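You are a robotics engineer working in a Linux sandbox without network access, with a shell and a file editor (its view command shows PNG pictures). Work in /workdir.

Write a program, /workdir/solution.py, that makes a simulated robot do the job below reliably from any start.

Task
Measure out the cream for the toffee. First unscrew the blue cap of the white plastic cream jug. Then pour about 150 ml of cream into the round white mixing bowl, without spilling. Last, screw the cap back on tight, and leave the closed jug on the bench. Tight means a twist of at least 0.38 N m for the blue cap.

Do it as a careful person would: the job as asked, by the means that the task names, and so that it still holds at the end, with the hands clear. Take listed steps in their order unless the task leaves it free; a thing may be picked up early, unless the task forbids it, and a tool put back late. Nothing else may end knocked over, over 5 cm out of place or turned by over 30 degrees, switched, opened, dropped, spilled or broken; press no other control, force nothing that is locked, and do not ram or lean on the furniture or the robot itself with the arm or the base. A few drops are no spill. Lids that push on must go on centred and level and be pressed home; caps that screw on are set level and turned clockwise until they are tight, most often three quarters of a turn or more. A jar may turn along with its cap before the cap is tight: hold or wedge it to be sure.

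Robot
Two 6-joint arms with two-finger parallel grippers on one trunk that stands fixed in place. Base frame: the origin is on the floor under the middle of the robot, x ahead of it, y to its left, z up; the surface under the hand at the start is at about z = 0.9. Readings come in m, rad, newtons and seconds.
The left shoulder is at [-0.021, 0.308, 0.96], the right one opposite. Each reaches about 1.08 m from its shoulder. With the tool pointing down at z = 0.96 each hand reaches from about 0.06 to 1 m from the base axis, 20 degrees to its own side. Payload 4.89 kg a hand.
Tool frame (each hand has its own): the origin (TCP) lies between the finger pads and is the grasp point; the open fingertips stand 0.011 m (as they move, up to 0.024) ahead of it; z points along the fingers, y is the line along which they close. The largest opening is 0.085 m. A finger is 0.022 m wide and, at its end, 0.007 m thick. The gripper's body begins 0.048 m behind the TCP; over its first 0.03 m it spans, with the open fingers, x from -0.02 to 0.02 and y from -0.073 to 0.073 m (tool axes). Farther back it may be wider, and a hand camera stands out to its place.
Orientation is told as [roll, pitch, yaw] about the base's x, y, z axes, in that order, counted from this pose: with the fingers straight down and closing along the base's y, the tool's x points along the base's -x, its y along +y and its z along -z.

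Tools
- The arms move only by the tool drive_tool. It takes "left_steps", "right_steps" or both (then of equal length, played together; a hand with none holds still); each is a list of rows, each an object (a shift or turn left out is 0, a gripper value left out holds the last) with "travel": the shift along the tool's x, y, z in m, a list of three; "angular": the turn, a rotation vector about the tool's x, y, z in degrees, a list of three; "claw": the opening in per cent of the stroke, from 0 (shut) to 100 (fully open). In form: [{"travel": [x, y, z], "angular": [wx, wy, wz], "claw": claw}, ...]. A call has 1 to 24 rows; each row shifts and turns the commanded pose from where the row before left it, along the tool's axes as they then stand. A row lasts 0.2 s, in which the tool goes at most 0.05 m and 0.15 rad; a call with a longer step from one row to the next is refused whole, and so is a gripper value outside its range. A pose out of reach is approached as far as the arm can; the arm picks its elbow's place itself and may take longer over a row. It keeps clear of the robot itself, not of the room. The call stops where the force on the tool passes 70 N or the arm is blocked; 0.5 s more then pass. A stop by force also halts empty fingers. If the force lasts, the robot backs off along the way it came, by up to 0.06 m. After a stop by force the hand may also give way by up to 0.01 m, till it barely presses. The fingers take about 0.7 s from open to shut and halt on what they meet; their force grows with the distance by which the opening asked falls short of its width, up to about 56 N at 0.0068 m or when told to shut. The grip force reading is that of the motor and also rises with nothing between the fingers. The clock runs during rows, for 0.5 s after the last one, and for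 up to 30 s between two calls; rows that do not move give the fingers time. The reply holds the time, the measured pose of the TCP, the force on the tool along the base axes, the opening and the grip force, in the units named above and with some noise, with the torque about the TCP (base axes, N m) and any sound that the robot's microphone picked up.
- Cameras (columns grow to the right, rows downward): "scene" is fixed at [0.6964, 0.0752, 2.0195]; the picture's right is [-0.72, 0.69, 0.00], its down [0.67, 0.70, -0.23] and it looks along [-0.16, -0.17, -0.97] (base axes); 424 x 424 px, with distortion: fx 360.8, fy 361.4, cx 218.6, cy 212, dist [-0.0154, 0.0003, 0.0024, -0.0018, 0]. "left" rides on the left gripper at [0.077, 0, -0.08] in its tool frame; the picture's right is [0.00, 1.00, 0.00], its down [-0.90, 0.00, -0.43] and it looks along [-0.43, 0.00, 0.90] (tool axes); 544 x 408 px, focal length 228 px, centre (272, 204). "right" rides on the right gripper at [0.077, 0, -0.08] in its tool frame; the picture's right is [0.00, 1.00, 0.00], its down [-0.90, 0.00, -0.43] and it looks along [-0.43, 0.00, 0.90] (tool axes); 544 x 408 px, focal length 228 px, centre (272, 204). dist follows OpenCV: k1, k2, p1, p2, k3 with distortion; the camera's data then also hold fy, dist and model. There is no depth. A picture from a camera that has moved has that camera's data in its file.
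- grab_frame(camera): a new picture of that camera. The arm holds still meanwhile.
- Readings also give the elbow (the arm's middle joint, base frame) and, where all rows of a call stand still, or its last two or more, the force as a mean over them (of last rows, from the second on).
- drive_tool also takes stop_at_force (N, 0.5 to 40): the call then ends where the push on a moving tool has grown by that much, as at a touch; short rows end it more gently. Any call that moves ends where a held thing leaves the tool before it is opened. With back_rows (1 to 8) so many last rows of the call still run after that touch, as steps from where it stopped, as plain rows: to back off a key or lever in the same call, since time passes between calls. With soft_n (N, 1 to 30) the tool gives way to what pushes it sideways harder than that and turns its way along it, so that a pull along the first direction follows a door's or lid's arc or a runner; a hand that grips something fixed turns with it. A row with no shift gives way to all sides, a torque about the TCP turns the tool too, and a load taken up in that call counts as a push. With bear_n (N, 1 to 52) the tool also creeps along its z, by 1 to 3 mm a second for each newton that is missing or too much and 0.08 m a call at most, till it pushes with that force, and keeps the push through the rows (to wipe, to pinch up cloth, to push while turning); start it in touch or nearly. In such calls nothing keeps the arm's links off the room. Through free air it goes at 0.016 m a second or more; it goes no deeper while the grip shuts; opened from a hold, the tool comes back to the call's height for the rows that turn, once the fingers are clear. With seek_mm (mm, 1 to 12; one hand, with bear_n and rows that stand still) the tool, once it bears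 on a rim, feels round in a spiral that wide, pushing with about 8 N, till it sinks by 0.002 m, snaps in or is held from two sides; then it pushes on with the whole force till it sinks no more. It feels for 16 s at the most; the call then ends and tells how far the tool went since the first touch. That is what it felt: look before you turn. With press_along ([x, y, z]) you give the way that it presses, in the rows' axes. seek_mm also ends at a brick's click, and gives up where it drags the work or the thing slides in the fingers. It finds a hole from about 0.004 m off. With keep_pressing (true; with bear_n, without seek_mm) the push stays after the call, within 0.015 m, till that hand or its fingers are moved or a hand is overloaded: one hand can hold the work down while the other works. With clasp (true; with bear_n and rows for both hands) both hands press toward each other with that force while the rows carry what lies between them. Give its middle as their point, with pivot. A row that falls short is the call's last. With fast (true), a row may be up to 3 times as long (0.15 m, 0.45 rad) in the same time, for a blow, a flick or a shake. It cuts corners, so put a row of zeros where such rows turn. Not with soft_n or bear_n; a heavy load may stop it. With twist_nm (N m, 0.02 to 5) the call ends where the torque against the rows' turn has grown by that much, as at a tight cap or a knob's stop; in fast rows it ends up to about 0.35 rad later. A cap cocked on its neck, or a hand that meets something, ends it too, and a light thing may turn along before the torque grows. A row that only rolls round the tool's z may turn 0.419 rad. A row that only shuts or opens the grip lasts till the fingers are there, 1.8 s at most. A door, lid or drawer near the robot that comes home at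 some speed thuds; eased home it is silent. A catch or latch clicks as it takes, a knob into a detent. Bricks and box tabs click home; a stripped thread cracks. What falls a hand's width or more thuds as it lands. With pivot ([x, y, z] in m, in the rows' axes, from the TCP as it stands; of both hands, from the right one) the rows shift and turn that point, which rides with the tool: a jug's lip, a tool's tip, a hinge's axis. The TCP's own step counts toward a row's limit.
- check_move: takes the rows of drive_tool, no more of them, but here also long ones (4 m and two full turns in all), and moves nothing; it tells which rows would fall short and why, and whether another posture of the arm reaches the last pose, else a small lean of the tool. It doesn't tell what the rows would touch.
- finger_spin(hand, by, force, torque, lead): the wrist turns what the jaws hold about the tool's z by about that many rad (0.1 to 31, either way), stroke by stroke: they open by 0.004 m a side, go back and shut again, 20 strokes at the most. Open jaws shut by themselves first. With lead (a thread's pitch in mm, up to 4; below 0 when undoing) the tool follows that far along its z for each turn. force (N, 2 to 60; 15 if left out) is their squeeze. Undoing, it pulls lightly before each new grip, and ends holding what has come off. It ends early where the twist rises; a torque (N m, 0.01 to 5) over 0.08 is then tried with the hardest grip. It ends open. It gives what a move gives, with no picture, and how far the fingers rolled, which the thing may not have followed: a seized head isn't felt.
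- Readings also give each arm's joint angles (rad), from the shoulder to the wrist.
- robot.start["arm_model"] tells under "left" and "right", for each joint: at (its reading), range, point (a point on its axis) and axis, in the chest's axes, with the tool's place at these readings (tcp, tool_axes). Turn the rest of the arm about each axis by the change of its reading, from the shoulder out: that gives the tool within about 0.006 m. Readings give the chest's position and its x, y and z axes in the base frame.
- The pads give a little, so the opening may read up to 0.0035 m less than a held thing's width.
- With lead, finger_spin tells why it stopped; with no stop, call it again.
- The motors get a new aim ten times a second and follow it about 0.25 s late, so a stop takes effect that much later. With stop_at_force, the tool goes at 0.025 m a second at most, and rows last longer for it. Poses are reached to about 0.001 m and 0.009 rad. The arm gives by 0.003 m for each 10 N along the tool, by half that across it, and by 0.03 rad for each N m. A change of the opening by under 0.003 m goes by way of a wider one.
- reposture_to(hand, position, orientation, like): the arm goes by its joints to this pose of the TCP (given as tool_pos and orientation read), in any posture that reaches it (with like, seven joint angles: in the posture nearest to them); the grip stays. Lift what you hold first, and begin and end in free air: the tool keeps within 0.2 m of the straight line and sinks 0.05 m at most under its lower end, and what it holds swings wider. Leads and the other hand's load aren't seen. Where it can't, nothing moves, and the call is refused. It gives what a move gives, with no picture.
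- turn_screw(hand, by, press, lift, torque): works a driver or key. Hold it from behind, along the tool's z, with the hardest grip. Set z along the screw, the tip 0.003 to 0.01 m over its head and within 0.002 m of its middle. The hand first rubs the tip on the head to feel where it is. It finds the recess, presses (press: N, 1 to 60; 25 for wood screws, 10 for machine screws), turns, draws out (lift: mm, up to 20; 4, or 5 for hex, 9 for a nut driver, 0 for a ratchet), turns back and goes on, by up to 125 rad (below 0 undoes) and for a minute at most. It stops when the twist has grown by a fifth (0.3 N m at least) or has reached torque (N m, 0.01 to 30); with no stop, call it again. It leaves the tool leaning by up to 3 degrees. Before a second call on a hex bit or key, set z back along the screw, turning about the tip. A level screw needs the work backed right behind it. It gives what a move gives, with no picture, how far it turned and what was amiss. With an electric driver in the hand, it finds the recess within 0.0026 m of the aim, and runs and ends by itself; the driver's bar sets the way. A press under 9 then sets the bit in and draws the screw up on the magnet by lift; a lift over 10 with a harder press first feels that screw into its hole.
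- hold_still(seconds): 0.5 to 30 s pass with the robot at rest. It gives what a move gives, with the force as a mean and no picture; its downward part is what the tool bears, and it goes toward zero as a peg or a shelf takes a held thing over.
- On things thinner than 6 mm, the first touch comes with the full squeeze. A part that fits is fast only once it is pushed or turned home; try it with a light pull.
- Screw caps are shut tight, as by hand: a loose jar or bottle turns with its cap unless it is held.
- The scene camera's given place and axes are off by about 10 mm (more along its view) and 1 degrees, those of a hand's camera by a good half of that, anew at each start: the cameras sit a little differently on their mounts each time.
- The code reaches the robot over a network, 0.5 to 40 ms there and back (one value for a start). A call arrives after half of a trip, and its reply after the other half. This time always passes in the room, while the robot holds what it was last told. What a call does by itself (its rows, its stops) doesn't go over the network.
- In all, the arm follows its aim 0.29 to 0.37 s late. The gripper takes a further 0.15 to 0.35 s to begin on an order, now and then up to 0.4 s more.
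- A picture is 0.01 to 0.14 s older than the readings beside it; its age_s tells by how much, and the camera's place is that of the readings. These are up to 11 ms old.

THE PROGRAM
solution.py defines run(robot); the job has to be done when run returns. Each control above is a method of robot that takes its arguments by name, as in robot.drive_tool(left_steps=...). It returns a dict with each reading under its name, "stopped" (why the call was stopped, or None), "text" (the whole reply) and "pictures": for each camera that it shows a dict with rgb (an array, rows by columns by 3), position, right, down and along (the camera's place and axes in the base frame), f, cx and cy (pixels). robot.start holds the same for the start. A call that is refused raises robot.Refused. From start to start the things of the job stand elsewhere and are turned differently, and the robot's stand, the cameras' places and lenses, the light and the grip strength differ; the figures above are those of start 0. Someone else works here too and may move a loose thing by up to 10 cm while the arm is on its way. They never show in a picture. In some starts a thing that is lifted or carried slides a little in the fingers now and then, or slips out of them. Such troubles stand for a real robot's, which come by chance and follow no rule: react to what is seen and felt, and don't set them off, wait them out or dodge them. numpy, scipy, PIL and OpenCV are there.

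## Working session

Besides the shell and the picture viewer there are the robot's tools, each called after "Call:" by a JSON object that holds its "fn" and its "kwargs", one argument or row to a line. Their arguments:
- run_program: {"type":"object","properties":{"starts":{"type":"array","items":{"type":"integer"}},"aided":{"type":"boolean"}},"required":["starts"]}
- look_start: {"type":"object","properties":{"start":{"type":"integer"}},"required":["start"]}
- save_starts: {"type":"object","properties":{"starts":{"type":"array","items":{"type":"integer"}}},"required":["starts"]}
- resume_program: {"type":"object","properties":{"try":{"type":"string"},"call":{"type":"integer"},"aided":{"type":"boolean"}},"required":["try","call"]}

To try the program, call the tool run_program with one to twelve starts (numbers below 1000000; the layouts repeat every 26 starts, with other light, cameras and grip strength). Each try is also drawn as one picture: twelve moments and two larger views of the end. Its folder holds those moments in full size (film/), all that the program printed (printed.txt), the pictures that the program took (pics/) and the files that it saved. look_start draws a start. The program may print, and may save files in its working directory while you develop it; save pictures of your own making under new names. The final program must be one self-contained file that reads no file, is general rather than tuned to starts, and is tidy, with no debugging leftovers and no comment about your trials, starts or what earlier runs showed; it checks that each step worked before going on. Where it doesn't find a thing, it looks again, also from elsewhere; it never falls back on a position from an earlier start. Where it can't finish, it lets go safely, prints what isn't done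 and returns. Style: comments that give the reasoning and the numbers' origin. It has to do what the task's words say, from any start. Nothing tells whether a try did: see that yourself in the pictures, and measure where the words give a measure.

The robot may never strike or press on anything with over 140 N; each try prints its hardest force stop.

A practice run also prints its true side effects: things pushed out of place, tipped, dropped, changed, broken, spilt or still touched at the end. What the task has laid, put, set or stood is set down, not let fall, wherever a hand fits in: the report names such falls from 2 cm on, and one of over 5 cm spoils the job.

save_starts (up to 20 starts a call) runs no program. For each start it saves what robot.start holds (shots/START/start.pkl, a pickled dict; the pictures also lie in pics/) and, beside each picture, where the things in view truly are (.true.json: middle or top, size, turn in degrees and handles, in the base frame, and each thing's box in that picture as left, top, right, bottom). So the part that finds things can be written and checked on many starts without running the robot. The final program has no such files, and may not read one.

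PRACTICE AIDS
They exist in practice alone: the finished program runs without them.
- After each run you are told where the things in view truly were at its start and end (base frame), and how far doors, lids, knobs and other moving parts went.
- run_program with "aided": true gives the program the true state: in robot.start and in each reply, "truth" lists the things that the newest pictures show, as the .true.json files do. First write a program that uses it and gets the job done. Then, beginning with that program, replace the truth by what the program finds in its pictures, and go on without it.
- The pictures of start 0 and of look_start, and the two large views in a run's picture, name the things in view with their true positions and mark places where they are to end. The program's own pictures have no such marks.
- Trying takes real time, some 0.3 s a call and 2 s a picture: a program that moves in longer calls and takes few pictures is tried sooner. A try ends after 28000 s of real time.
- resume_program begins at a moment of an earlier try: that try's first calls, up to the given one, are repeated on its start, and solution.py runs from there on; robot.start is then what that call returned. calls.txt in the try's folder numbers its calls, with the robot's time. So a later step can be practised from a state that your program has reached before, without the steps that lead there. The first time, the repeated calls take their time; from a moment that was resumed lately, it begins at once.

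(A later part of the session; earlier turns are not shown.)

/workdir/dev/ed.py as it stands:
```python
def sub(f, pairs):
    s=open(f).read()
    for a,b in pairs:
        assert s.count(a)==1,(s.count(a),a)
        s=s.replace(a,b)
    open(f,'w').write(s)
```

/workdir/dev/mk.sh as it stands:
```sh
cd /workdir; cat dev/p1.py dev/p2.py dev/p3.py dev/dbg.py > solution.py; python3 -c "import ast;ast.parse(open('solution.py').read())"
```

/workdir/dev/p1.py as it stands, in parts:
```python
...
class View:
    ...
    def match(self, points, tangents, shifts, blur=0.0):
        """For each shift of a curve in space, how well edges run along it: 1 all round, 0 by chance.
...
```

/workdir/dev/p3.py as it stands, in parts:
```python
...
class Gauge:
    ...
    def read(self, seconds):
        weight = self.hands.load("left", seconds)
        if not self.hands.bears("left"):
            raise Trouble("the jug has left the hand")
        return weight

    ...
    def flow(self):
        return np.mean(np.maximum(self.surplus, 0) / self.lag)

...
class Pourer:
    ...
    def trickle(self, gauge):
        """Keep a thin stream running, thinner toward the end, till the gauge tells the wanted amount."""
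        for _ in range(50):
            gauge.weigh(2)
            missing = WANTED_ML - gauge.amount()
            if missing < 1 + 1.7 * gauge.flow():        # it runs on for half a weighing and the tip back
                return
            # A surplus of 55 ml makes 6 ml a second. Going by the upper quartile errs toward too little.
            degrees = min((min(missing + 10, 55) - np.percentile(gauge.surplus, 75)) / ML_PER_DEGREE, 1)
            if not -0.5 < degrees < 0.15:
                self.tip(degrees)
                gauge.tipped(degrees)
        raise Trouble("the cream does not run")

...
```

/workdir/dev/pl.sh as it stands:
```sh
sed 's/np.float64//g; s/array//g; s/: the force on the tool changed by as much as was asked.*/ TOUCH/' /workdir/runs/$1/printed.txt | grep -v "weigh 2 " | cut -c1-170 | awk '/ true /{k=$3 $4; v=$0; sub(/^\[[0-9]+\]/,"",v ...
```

```bash
cd /workdir; ls runs | tail -5; for s in 2003 2004 2020; do echo "== $s"; sh dev/pl.sh 025_start$s | grep -vE "spot_cap" | head -32; done; cat dev/t_pour2.py
```

```text
023_start23
024_start23
025_start2003
025_start2004
025_start2020
== 2003
[0] mount left [ 0.0006 -0.0003  0.009 ] 0.580
[0] mount right [-0.0048 -0.0027  0.0072] 0.584
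[7] bowl [0.634 0.072 1.107] [0.649 0.083 1.107] 0.913
[7] spot_jug [ 0.423  -0.2323  0.9   ] -2.688 0.760 [0.7602]
[7] plan right 0.022 0.105 [165.   0. 129.]
[7] plan left 0.764 0.058 [ 30.  20. 129.]
[12] check_jug [ 0.4317 -0.2347  1.1437] [ 0.4347 -0.2352  0.9   ] -158.000 0.722 was [ 0.423  -0.2323  0.9   ] -154.000
[31] set_down 10.430 [0.2861 0.     0.    ]
[34]   STOP drive_tool stopped in row 10 (right hand) TOUCH
[40] check_jug [ 0.5139 -0.2316  1.1436] [ 0.5149 -0.2301  0.9   ] -28.000 0.716 was [ 0.5141 -0.228   0.9   ] -29.027
[46] check_jug [ 0.5139 -0.2317  1.1436] [ 0.5144 -0.2307  0.9   ] -27.000 0.709 was [ 0.5139 -0.2316  0.9   ] -28.000
[54] check_jug [ 0.5137 -0.2333  1.1437] [ 0.5147 -0.2308  0.9   ] -29.000 0.539 was [ 0.5139 -0.2317  0.9   ] -27.000
[54] measure_cap [ 0.514  -0.2326  1.1418] [0. 0. 0.] 0.013
[97]   STOP finger_spin it has come off its thread and is still held -7.854
[107] check_bowl scene [0.634 0.071 1.107] 0.908
[129] pour plan 0.003 [ 0.6153 -0.0258  1.1763]
[135] check_bowl scene [0.634 0.071 1.107] 0.879
[212] weigh 15 159.808 est 157.808 3.528 surplus [-202.6427 -180.7695] lag 8.571 10.368
[224] set_down 8.748 [-1.3646  1.501   0.    ]
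[228]   STOP drive_tool stopped in row 14 (left hand) TOUCH
[233] check_jug [ 0.5137 -0.2333  0.9   ] [ 0.5152 -0.2308  0.9   ] -26.000 0.684 was [ 0.5137 -0.2333  0.9   ] -29.000
[236] check_jug [ 0.5152 -0.2308  0.9   ] [ 0.5157 -0.2308  0.9   ] -27.000 0.693 was [ 0.5152 -0.2308  0.9   ] -26.000
[244] check_jug [ 0.5157 -0.2308  0.9   ] [ 0.5142 -0.2308  0.9   ] -26.000 0.600 was [ 0.5157 -0.2308  0.9   ] -27.000
[244] measure_cap [ 0.5132 -0.2351  1.2184] [-0.0282 -0.0445  0.    ] 0.008
[249]   STOP drive_tool stopped in row 16 (right hand) TOUCH
[249] touch [-0.0008 -0.0003 -0.0021]
[253] check_jug [ 0.5144 -0.2298  1.1442] [ 0.5149 -0.2293  0.9   ] -28.000 0.611 was [ 0.5142 -0.2308  0.9   ] -26.000
[253] measure_cap [ 0.5145 -0.2303  1.145 ] [0. 0. 0.] 0.015
[253] HIGH 3.161
[286]   STOP finger_spin the twist at the wrist rose to the torque asked for 4.485
[292] check_jug [ 0.5134 -0.231   1.1437] [ 0.5139 -0.2305  0.9   ] -27.000 0.616 was [ 0.5144 -0.2298  0.9   ] -28.000
[292] measure_cap [ 0.5137 -0.23    1.1418] [0. 0. 0.] 0.017
== 2004
[0] mount left [ 0.     -0.0036  0.0051] 0.621
[0] mount right [-0.003  -0.003   0.0075] 0.579
[6] bowl [0.638 0.072 1.107] [0.654 0.061 1.107] 0.917
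[6] spot_jug [ 0.7204 -0.3181  0.9   ] 3.072 0.704 [0.7039]
[6] plan right 1.329 0.043 [135.   50.   79.5]
[6] plan left 1.816 0.036 [120.   50.   79.5]
[12] check_jug [ 0.7267 -0.3139  1.1441] [ 0.7302 -0.3199  0.9   ] 173.000 0.685 was [ 0.7204 -0.3181  0.9   ] 176.000
[34] set_down 10.360 [0.5761 0.7201 0.    ]
[37]   STOP drive_tool stopped in row 10 (right hand) TOUCH
[41] plan right 0.047 0.105 [105.       0.      82.5798]
[41] plan left 0.725 0.059 [30.     20.     82.5798]
[44] check_jug [ 0.5202 -0.23    1.1441] [ 0.5222 -0.231   0.9   ] -103.580 0.660 was [ 0.5184 -0.2284  0.9   ] -107.580
[61] set_down 10.342 [-0.5049 -0.1443  0.    ]
[64]   STOP drive_tool stopped in row 10 (right hand) TOUCH
[69] check_jug [ 0.5183 -0.2273  1.1438] [ 0.5193 -0.2268  0.9   ] -20.000 0.741 was [ 0.5183 -0.2276  0.9   ] -21.015
[75] check_jug [ 0.5184 -0.2272  1.1438] [ 0.5189 -0.2267  0.9   ] -20.000 0.729 was [ 0.5183 -0.2273  0.9   ] -20.000
[82] check_jug [ 0.519  -0.2266  1.1439] [ 0.5205 -0.2266  0.9   ] -19.000 0.605 was [ 0.5184 -0.2272  0.9   ] -20.000
[82] measure_cap [ 0.519  -0.2264  1.1435] [0. 0. 0.] 0.014
[125]   STOP finger_spin it has come off its thread and is still held -7.854
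[134] check_bowl scene [0.638 0.072 1.107] 0.916
[157] pour plan 0.003 [ 0.6197 -0.0268  1.1784]
[162] check_bowl scene [0.64  0.073 1.107] 0.879
[240] weigh 15 159.654 est 158.886 3.376 surplus [-210.141  -196.2223] lag 6.753 10.296
[251] set_down 8.668 [-1.928   0.1377  0.    ]
[255]   STOP drive_tool stopped in row 13 (left hand) TOUCH
[261] check_jug [ 0.519  -0.2266  0.9   ] [ 0.521  -0.2226  0.9   ] -21.000 0.708 was [ 0.519  -0.2266  0.9   ] -19.000
[264] check_jug [ 0.521  -0.2226  0.9   ] [ 0.521  -0.2226  0.9   ] -21.000 0.700 was [ 0.521  -0.2226  0.9   ] -21.000
[273] check_jug [ 0.521  -0.2226  0.9   ] [ 0.5215 -0.2221  0.9   ] -20.000 0.589 was [ 0.521  -0.2226  0.9   ] -21.000
[273] measure_cap [ 0.5195 -0.2253  1.2193] [-0.0078 -0.0313  0.    ] 0.006
[280]   STOP drive_tool stopped in row 17 (right hand) TOUCH
[280] touch [-0.0018 -0.0003 -0.0016]
[283] check_jug [ 0.521  -0.2211  1.1443] [ 0.5215 -0.2221  0.9   ] -20.000 0.559 was [ 0.5215 -0.2221  0.9   ] -20.000
== 2020
[0] mount left [ 0.0012 -0.0024  0.0066] 0.565
[0] mount right [-0.0006 -0.0003 -0.0024] 0.584
[6] bowl [0.692 0.071 1.107] [0.702 0.082 1.107] 0.869
[6] spot_jug [ 0.4799 -0.3021  0.9   ] 0.105 0.567 [0.5668]
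[6] plan right 0.016 0.074 [  0.   0. -31.]
[6] plan left 0.713 0.067 [300.  20. -31.]
[10] check_jug [ 0.4847 -0.3058  1.1439] [ 0.4887 -0.3068  0.9   ] 11.000 0.826 was [ 0.4799 -0.3021  0.9   ] 6.000
[30] set_down 10.375 [0.1438 0.2157 0.    ]
[33]   STOP drive_tool stopped in row 10 (right hand) TOUCH
[40] check_jug [ 0.5719 -0.2285  1.1438] [ 0.5729 -0.227   0.9   ] -23.000 0.721 was [ 0.5727 -0.229   0.9   ] -19.695
[46] check_jug [ 0.572  -0.2284  1.1438] [ 0.5725 -0.2269  0.9   ] -23.000 0.701 was [ 0.5719 -0.2285  0.9   ] -23.000
[56] check_jug [ 0.5719 -0.2285  1.1439] [ 0.5724 -0.227   0.9   ] -23.000 0.592 was [ 0.572  -0.2284  0.9   ] -23.000
[56] measure_cap [ 0.5721 -0.228   1.1427] [0. 0. 0.] 0.015
[98]   STOP finger_spin it has come off its thread and is still held -7.854
[107] check_bowl scene [0.692 0.071 1.107] 0.873
[130] pour plan 0.003 [ 0.6749 -0.0278  1.1775]
[135] check_bowl scene [0.693 0.074 1.107] 0.874
[205] weigh 15 162.147 est 159.605 3.168 surplus [-193.897  -174.7577] lag 5.353 10.371
[216] set_down 8.825 [-2.2994 -0.1353  0.    ]
[221]   STOP drive_tool stopped in row 13 (left hand) TOUCH
[226] check_jug [ 0.5719 -0.2285  0.9   ] [ 0.5739 -0.226   0.9   ] -24.000 0.663 was [ 0.5719 -0.2285  0.9   ] -23.000
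[229] check_jug [ 0.5739 -0.226   0.9   ] [ 0.5739 -0.226   0.9   ] -23.000 0.672 was [ 0.5739 -0.226   0.9   ] -24.000
[238] check_jug [ 0.5739 -0.226   0.9   ] [ 0.5749 -0.225   0.9   ] -24.000 0.592 was [ 0.5739 -0.226   0.9   ] -23.000
[238] measure_cap [ 0.5727 -0.2303  1.2211] [-0.0032 -0.0302  0.    ] 0.007
[244]   STOP drive_tool stopped in row 16 (right hand) TOUCH
[244] touch [-0.0006 -0.0001 -0.0008]
[248] check_jug [ 0.5747 -0.2233  1.1442] [ 0.5757 -0.2223  0.9   ] -24.000 0.582 was [ 0.5749 -0.225   0.9   ] -24.000
[248] measure_cap [ 0.5745 -0.224   1.146 ] [0. 0. 0.] 0.015
[248] HIGH 3.237
[281]   STOP finger_spin the twist at the wrist rose to the torque asked for 5.393
[288] check_jug [ 0.5745 -0.2245  1.1439] [ 0.575  -0.2225  0.9   ] -24.000 0.571 was [ 0.5747 -0.2233  0.9   ] -24.000
[288] measure_cap [ 0.5742 -0.2237  1.1423] [0. 0. 0.] 0.016
import sys; sys.path.insert(0,'/workdir/dev')
import numpy as np
src=open('dev/t_pour.py').read().split('def pf')[0]; exec(src)
exec(open('dev/p1.py').read()+open('dev/p2.py').read()+open('dev/p3.py').read())
def log(*a): pass
class H:
    def __init__(s,S): s.S=S; s.reading={'t':0}
    def load(s,h,T): w=s.S.load(T); s.reading['t']=s.S.t; return w
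def policy(T1=2,T2=2,sw=40,extra=10,cap=55,ok=6,W=20,W2=15,stopm=1):
    def f(S):
        h=H(S); g=Gauge(h,W); S.t=0; h.reading['t']=0; S.a=-1; g.begin()
        for _ in range(4):
            for _ in range(50):
                T=T1 if 150-g.amount()>sw or np.percentile(g.surplus,75)<-50 else T2
                g.weigh(T); missing=150-g.amount()
                if missing<stopm+(0.7+T/2)*g.flow(): break
                d=min((min(missing+extra,cap)-np.percentile(g.surplus,75))/53,1)
                if not -0.5<d<0.15: S.tip(d); g.tipped(d)
            S.tip(-4); g.tipped(-4); g.weigh(W2)
            if g.amount()>150-ok: break
    return f
Gauge.COUNT=3000
for kw in (dict(),dict(T2=4),dict(T2=4,ok=8),dict(T2=5,sw=30,ok=8,extra=8),dict(T2=4,ok=8,W=30),dict(T2=6,ok=8,W=30,extra=6)):
    print(kw)
    for kind in ('nom','wide','pow','slide'):
        r=np.random.default_rng(1); o=[]
        for i in range(200):
            S=Sim(r,kind); policy(**kw)(S); o.append((S.m,S.t))
        o=np.array(o); print('  ',kind,'mean %.1f sd %.1f'%(o[:,0].mean(),o[:,0].std()),np.percentile(o[:,0],[0,2,98,100]).round(),'t %.0f'%o[:,1].mean(),flush=True)
```

View /workdir/runs/025_start2004/film.png

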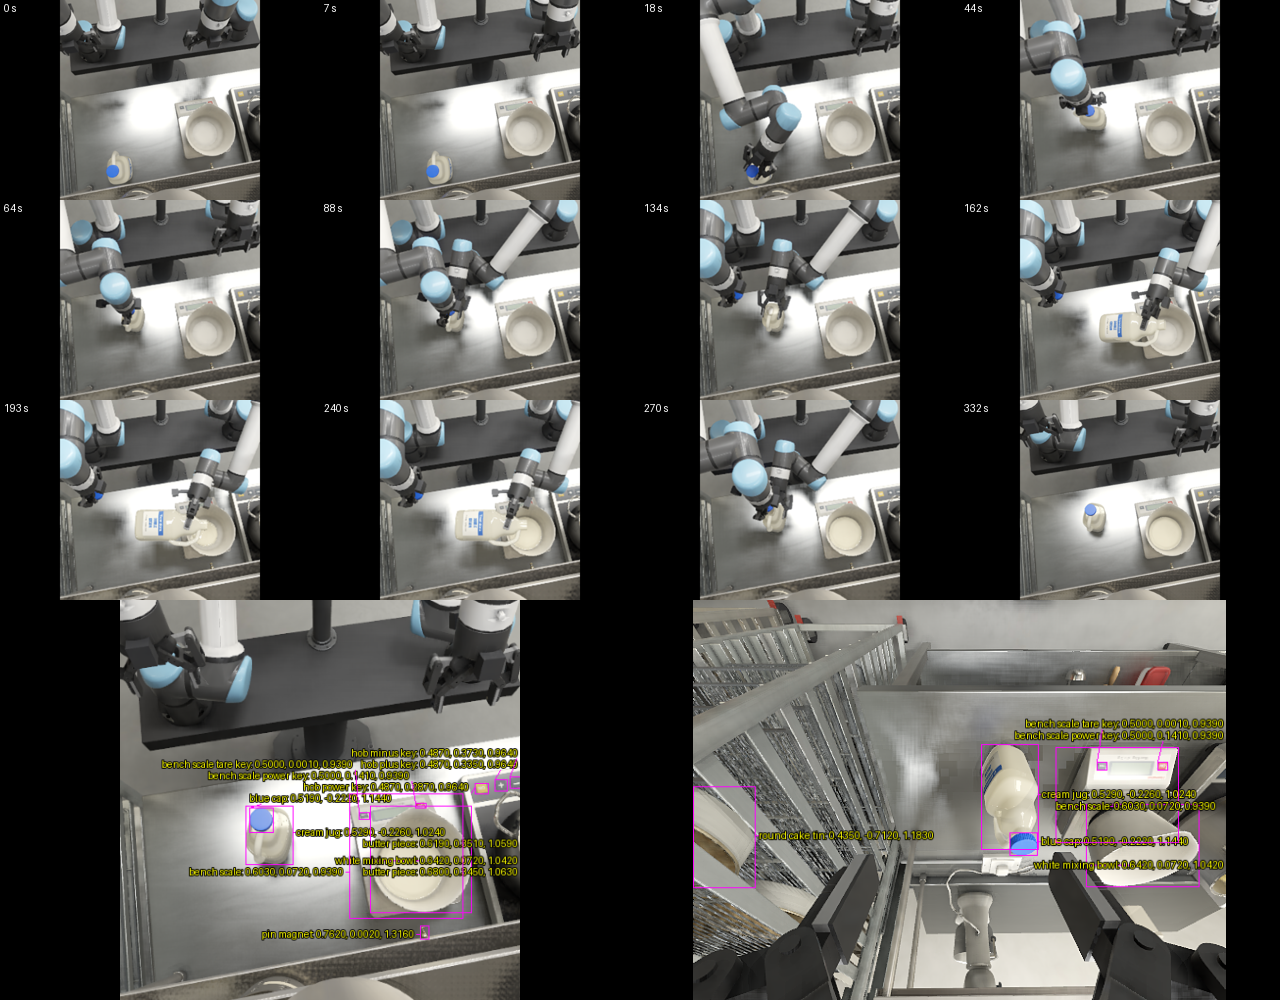

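```bash
cd /workdir; sed -n '1,/^def pf/p' dev/t_pour.py; python3 - <<'E'
s=open('dev/t_pour2.py').read()
i=s.index('for kw in ('); j=s.index('\n',i)
s=s[:i]+"for kw in (dict(ok=8),dict(ok=8,stopm=3),dict(ok=8,stopm=5),dict(ok=8,stopm=4,cap=40,extra=6)):"+s[j:]
s=s.replace("range(200)","range(120)")
open('dev/t_pour3.py','w').write(s)
E
time python3 dev/t_pour3.py
```

```text
import numpy as np
K=0.00981
class Sim:
    def __init__(s,r,kind):
        s.r=r; s.t=0; s.m=0; s.a=-50; s.slope=r.uniform(45,60); s.on=r.normal(5.5,1.5) if kind!='wide' else r.uniform(-3,13)
        s.p=1 if kind!='pow' else r.uniform(1,2); s.tau=r.uniform(7,12) if kind!='wide' else r.uniform(4,16); s.slide=r.uniform(10,60) if kind=='slide' else 1e9
    def run(s,T):
        ms=[]
        for _ in range(int(round(T/0.1))):
            if s.t>s.slide: s.on+=s.r.choice([-1,1])*s.r.uniform(1,4); s.slide=1e9
            e=max(0,(s.a-s.on)*s.slope-s.m); s.m+=0.1*55*(e/55)**s.p/s.tau; s.t+=0.1; ms.append(s.m)
        return np.mean(ms)
    def tip(s,d): s.run(0.4); s.a+=d+s.r.normal(0,0.08); s.run(0.5)
    def load(s,T): m=s.run(T); s.run(0.5); return 10.3-K*m+s.r.normal()*0.12/T**.5

def pf(S,W=20,W2=15,extra=8,cap=50,jump=0.01,step=0.8,T=2,q=75,aim=147,a0=-3,ok=145):
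{'ok': 8}Traceback (most recent call last):
  File "/workdir/dev/t_pour3.py", line 28, in <module>
    S=Sim(r,kind); policy(**kw)(S); o.append((S.m,S.t))
                   ~~~~~~~~~~~~^^^
  File "/workdir/dev/t_pour3.py", line 11, in f
    h=H(S); g=Gauge(h,W); S.t=0; h.reading['t']=0; S.a=-1; g.begin()
              ~~~~~^^^^^
  File "<string>", line 617, in __init__
  File "<string>", line 624, in read
AttributeError: 'H' object has no attribute 'bears'

real	0m1.078s
user	0m0.816s
sys	0m0.128s
```

```bash
cd /workdir; python3 - <<'E'
import cv2,numpy as np
ims=[cv2.imread(f'runs/025_start{s}/film.png')[:600] for s in (2003,2020)]
cv2.imwrite('dev/m.png',np.vstack(ims))
E
```

```text
(no output)
```

View /workdir/dev/m.png

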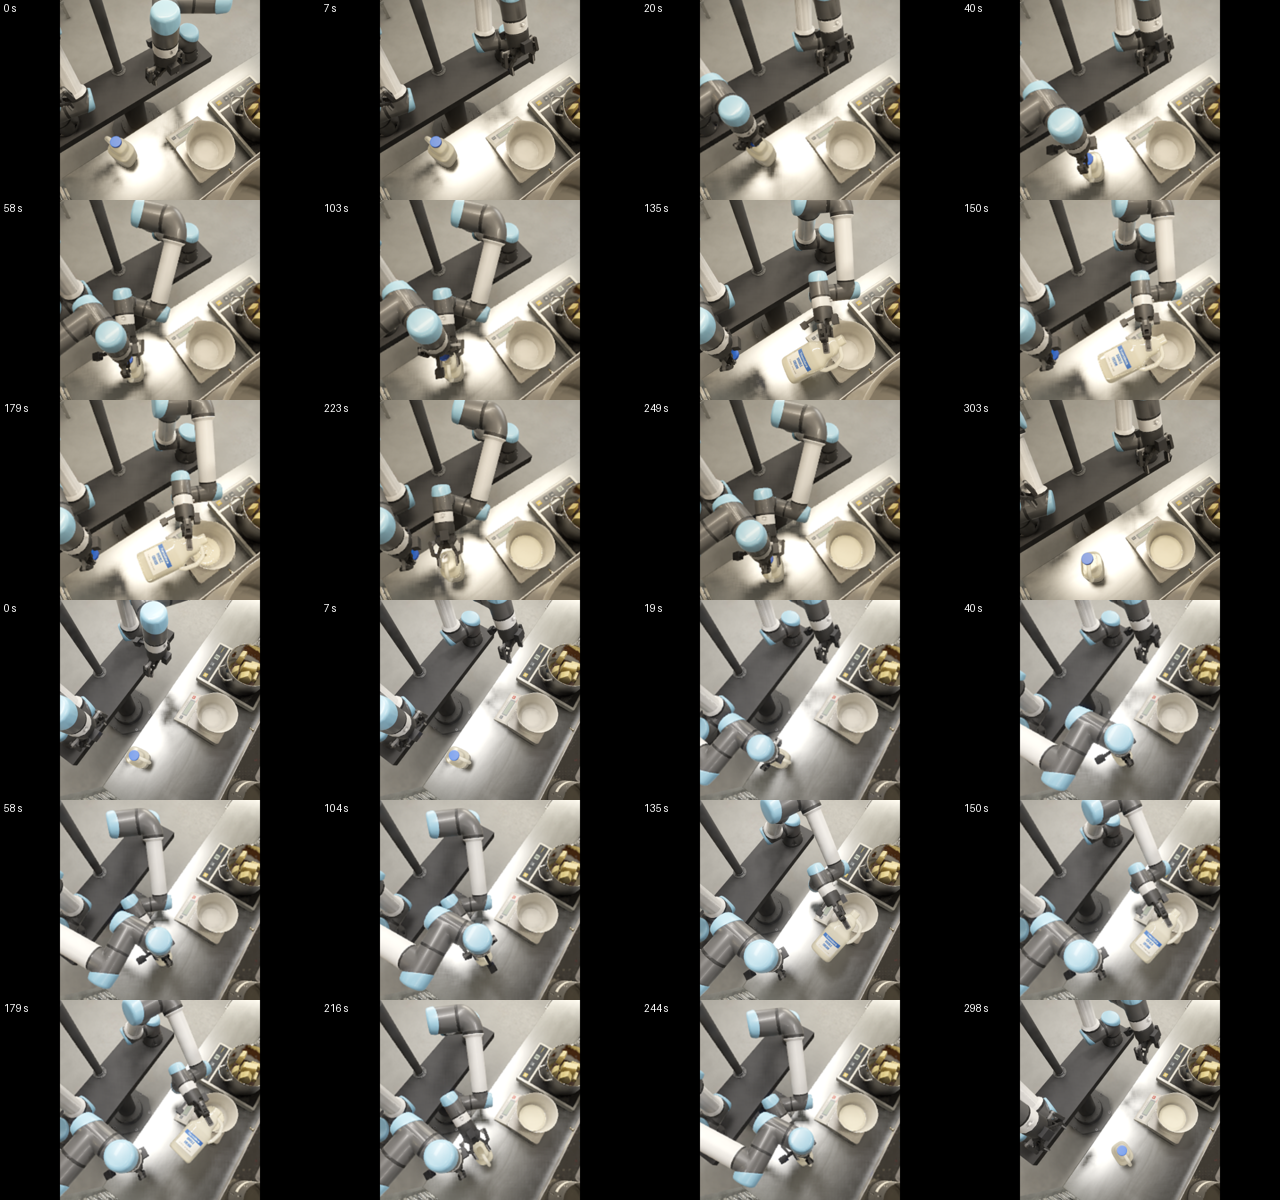

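```bash
cd /workdir; cat > dev/t_flow.py <<'E'
import re,sys,ast,numpy as np
from scipy.spatial.transform import Rotation as R
from scipy.optimize import least_squares
def data(run):
    rows=[]
    for l in open(f'runs/{run}/trace.txt'):
        m=re.match(r"([\d.]+) (\w+) (\{.*?\}) (\('l'.*?\))",l)
        t,c,k,h=float(m[1]),m[2],ast.literal_eval(m[3]),ast.literal_eval(m[4])
        y=R.from_euler('xyz',h[2]).apply([0,1,0]); rows.append((t,c,k.get('seconds',0),np.degrees(np.arcsin(-y[2])),-h[3][2]))
    i=[n for n,r in enumerate(rows) if r[2]==20][0]; j=[n for n,r in enumerate(rows) if r[2]==15][-1]
    return rows[i][4],[r for r in rows[i+1:j+1] if r[3]>70]
D={r:data(r) for r in sys.argv[1:]}
def model(rows,on,slope,tau,p):
    m=0; out=[]; t,a=rows[0][0],rows[0][3]
    for (t1,c,T,a1,w) in rows[1:]:
        ts=np.arange(t,t1-1e-6,0.1); ms=[]
        for u in ts:
            aa=a+(a1-a)*np.clip((u-t-0.3)/max(t1-t-0.6,0.1),0,1) if c=='drive_tool' else a1
            e=max(0,(aa-on)*slope-m); m+=0.1*40*(e/40)**p/tau; ms.append(m)
        if T: out.append((np.mean(ms[-int(T*10):]),T,w))
        t,a=t1,a1
    return np.array(out),m
def res(v,p):
    r=[]
    for k,(full,rows) in enumerate(D.values()):
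        o,_=model(rows,v[3+k],v[0],v[1],p); r+=list((v[2]-0.00981*o[:,0]-o[:,2])*o[:,1]**.5/0.12)+[(v[2]-full)*20**.5/0.12]
    return np.array(r)
print({k:round(d[0],3) for k,d in D.items()})
for p in (0.5,1,1.5,2):
    v0=[53,7,10.35]+[max(r[3] for r in d[1])-3.2 for d in D.values()]
    f=least_squares(res,v0,args=(p,),diff_step=1e-4)
    print(p,f.x.round(2),'chi2',round(2*f.cost,1),len(f.fun),[round(model(d[1],f.x[3+k],*f.x[:2],p)[1]) for k,d in enumerate(D.values())])
E
python3 dev/t_flow.py 015_start23 018_start1014 019_start1025 025_start2003 025_start2004 025_start2020
sed -i 's/    def load(s,h,T): w=/    def bears(s,h): return True\n    def load(s,h,T): w=/' dev/t_pour3.py; time python3 dev/t_pour3.py
```

```text
{'ok': 8}
   nom mean 151.5 sd 5.8 [137. 141. 163. 164.] t 83
   wide mean 151.8 sd 6.3 [138. 141. 166. 178.] t 80
   pow mean 151.7 sd 5.7 [140. 141. 164. 168.] t 85
   slide mean 156.0 sd 15.3 [135. 140. 199. 253.] t 85
{'ok': 8, 'stopm': 3}
   nom mean 150.3 sd 5.6 [140. 141. 162. 170.] t 84
   wide mean 150.3 sd 6.6 [135. 139. 168. 179.] t 80
   pow mean 148.9 sd 4.9 [138. 140. 159. 162.] t 83
   slide mean 160.4 sd 20.0 [133. 142. 220. 222.] t 81
{'ok': 8, 'stopm': 5}
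   nom mean 148.4 sd 4.7 [139. 140. 158. 159.] t 84
   wide mean 149.2 sd 6.6 [135. 138. 166. 169.] t 82
   pow mean 149.0 sd 5.9 [134. 139. 164. 173.] t 86
   slide mean 157.6 sd 15.7 [139. 140. 198. 217.] t 91
{'ok': 8, 'stopm': 4, 'cap': 40, 'extra': 6}
   nom mean 147.9 sd 5.6 [136. 137. 159. 163.] t 97
   wide mean 148.4 sd 4.9 [135. 140. 158. 162.] t 93
   pow mean 148.8 sd 5.4 [137. 139. 160. 163.] t 94
   slide mean 153.5 sd 14.2 [129. 138. 200. 210.] t 95Traceback (most recent call last):
  File "/workdir/dev/t_flow.py", line 12, in <module>
    D={r:data(r) for r in sys.argv[1:]}
         ~~~~^^^
  File "/workdir/dev/t_flow.py", line 8, in data
    t,c,k,h=float(m[1]),m[2],ast.literal_eval(m[3]),ast.literal_eval(m[4])
                             ~~~~~~~~~~~~~~~~^^^^^^
    return _convert(node_or_string)
    return dict(zip(map(_convert, node.keys),
                    map(_convert, node.values)))
    return _convert_signed_num(node)
    return _convert_num(node)
    _raise_malformed_node(node)
    ~~~~~~~~~~~~~~~~~~~~~^^^^^^
    raise ValueError(msg + f': {node!r}')
ValueError: malformed node or string on line 1: <ast.Call object at 0x7f5084478910>

real	0m33.697s
user	0m33.764s
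sys	0m0.064s
```

```bash
cd /workdir; sed -i 's/ast.literal_eval(m\[3\])/eval(m[3])/' dev/t_flow.py; python3 dev/t_flow.py 015_start23 018_start1014 019_start1025 025_start2003 025_start2004 025_start2020
```

```text
{'015_start23': 10.42, '018_start1014': 10.3, '019_start1025': 10.3, '025_start2003': 10.36, '025_start2004': 10.27, '025_start2020': 10.39}
0.5 [58.33  7.9  10.34 84.81 85.11 82.95 84.4  84.88 84.5 ] chi2 293.9 138 [144, 161, 155, 154, 174, 156]
1 [55.97  9.91 10.35 84.49 84.88 82.71 84.08 84.56 84.53] chi2 263.8 138 [144, 161, 158, 152, 172, 158]
1.5 [56.65 14.27 10.35 84.33 84.77 82.55 83.93 84.42 84.52] chi2 256.5 138 [143, 161, 159, 151, 172, 158]
2 [57.17 24.67 10.35 84.15 84.61 82.37 83.75 84.24 84.4 ] chi2 253.5 138 [143, 161, 159, 151, 172, 157]
```

```bash
cd /workdir; cat > dev/t_noise.py <<'E'
import re,sys,ast,numpy as np
np.set_printoptions(precision=3,suppress=True,linewidth=200)
for run in sys.argv[1:]:
    H=[]
    for l in open(f'runs/{run}/trace.txt'):
        m=re.match(r"([\d.]+) hold_still \{'seconds': ([\d.]+)\} (\('l'.*?\)) (\('r'.*?\))",l)
        if m: H.append([float(m[1]),float(m[2])]+ast.literal_eval(m[3])[3]+ast.literal_eval(m[4])[3])
    H=np.array(H); print(run)
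    for r in H[H[:,1]>10]: print('   ',r)
    two=H[H[:,1]==2]; print('    2s n',len(two),'mean',two[:,2:].mean(0),'sd',two[:,2:].std(0),' first 6 z',two[:6,4].mean().round(3))
E
python3 dev/t_noise.py 015_start23 018_start1014 019_start1025 025_start2003 025_start2004 025_start2020
```

```text
015_start23
    [138.2   20.     0.     0.02 -10.42   0.01   0.01  -0.02]
    [231.8   15.    -0.05   0.08  -8.95  -0.05  -0.03  -0.03]
    2s n 23 mean [-0.007  0.028 -9.881  0.014  0.033 -0.043] sd [0.095 0.093 0.545 0.095 0.109 0.075]  first 6 z -10.388
018_start1014
    [142.7   20.    -0.03  -0.04 -10.3   -0.02   0.1   -0.03]
    [220.1   15.     0.01  -0.02  -8.77   0.01  -0.02  -0.07]
    2s n 17 mean [ 0.01   0.062 -9.884  0.032  0.019 -0.035] sd [0.106 0.118 0.558 0.095 0.071 0.113]  first 6 z -10.352
019_start1025
    [123.5   20.    -0.01   0.02 -10.3   -0.03  -0.02  -0.01]
    [215.6   15.     0.     0.02  -8.99   0.04  -0.03  -0.01]
    [259.9   15.    -0.01  -0.01  -8.73  -0.05   0.02  -0.03]
    2s n 31 mean [-0.004  0.012 -9.486 -0.019  0.022 -0.038] sd [0.081 0.107 0.611 0.092 0.094 0.073]  first 6 z -10.358
025_start2003
    [129.    20.    -0.01   0.01 -10.36  -0.03  -0.04  -0.07]
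    [212.1   15.     0.    -0.04  -8.8    0.08   0.02  -0.04]
    2s n 19 mean [-0.036 -0.015 -9.836 -0.055 -0.056 -0.024] sd [0.122 0.072 0.559 0.085 0.068 0.081]  first 6 z -10.332
025_start2004
    [156.6   20.     0.     0.04 -10.27   0.02   0.03  -0.01]
    [239.9   15.     0.02   0.03  -8.73  -0.07  -0.09  -0.01]
    2s n 19 mean [-0.017 -0.01  -9.692 -0.052 -0.023 -0.016] sd [0.099 0.078 0.618 0.083 0.114 0.078]  first 6 z -10.308
025_start2020
    [129.6   20.     0.07   0.01 -10.39  -0.01   0.    -0.09]
    [205.2   15.    -0.02   0.03  -8.78   0.05  -0.15  -0.05]
    2s n 16 mean [ -0.071  -0.048 -10.027  -0.062  -0.022  -0.029] sd [0.107 0.128 0.49  0.078 0.088 0.104]  first 6 z -10.312
```

```bash
cd /workdir; python3 - <<'E'
import sys; sys.path.insert(0,'dev')
from ed import sub
sub('dev/p3.py',[
('''            if missing < 1 + 1.7 * gauge.flow():        # it runs on for half a weighing and the tip back
''','''            # It runs on for half a weighing and the tip back; and too little can be mended, too much can't.
            if missing < 4 + 1.7 * gauge.flow():
'''),
('''            # A surplus of 55 ml makes 6 ml a second. Going by the upper quartile errs toward too little.
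            degrees = min((min(missing + 10, 55) -''','''            # A surplus of 45 ml makes 5 ml a second. Going by the upper quartile errs toward too little.
            degrees = min((min(missing + 8, 45) -'''),
])
E
sh dev/mk.sh
```

```text
(no output)
```

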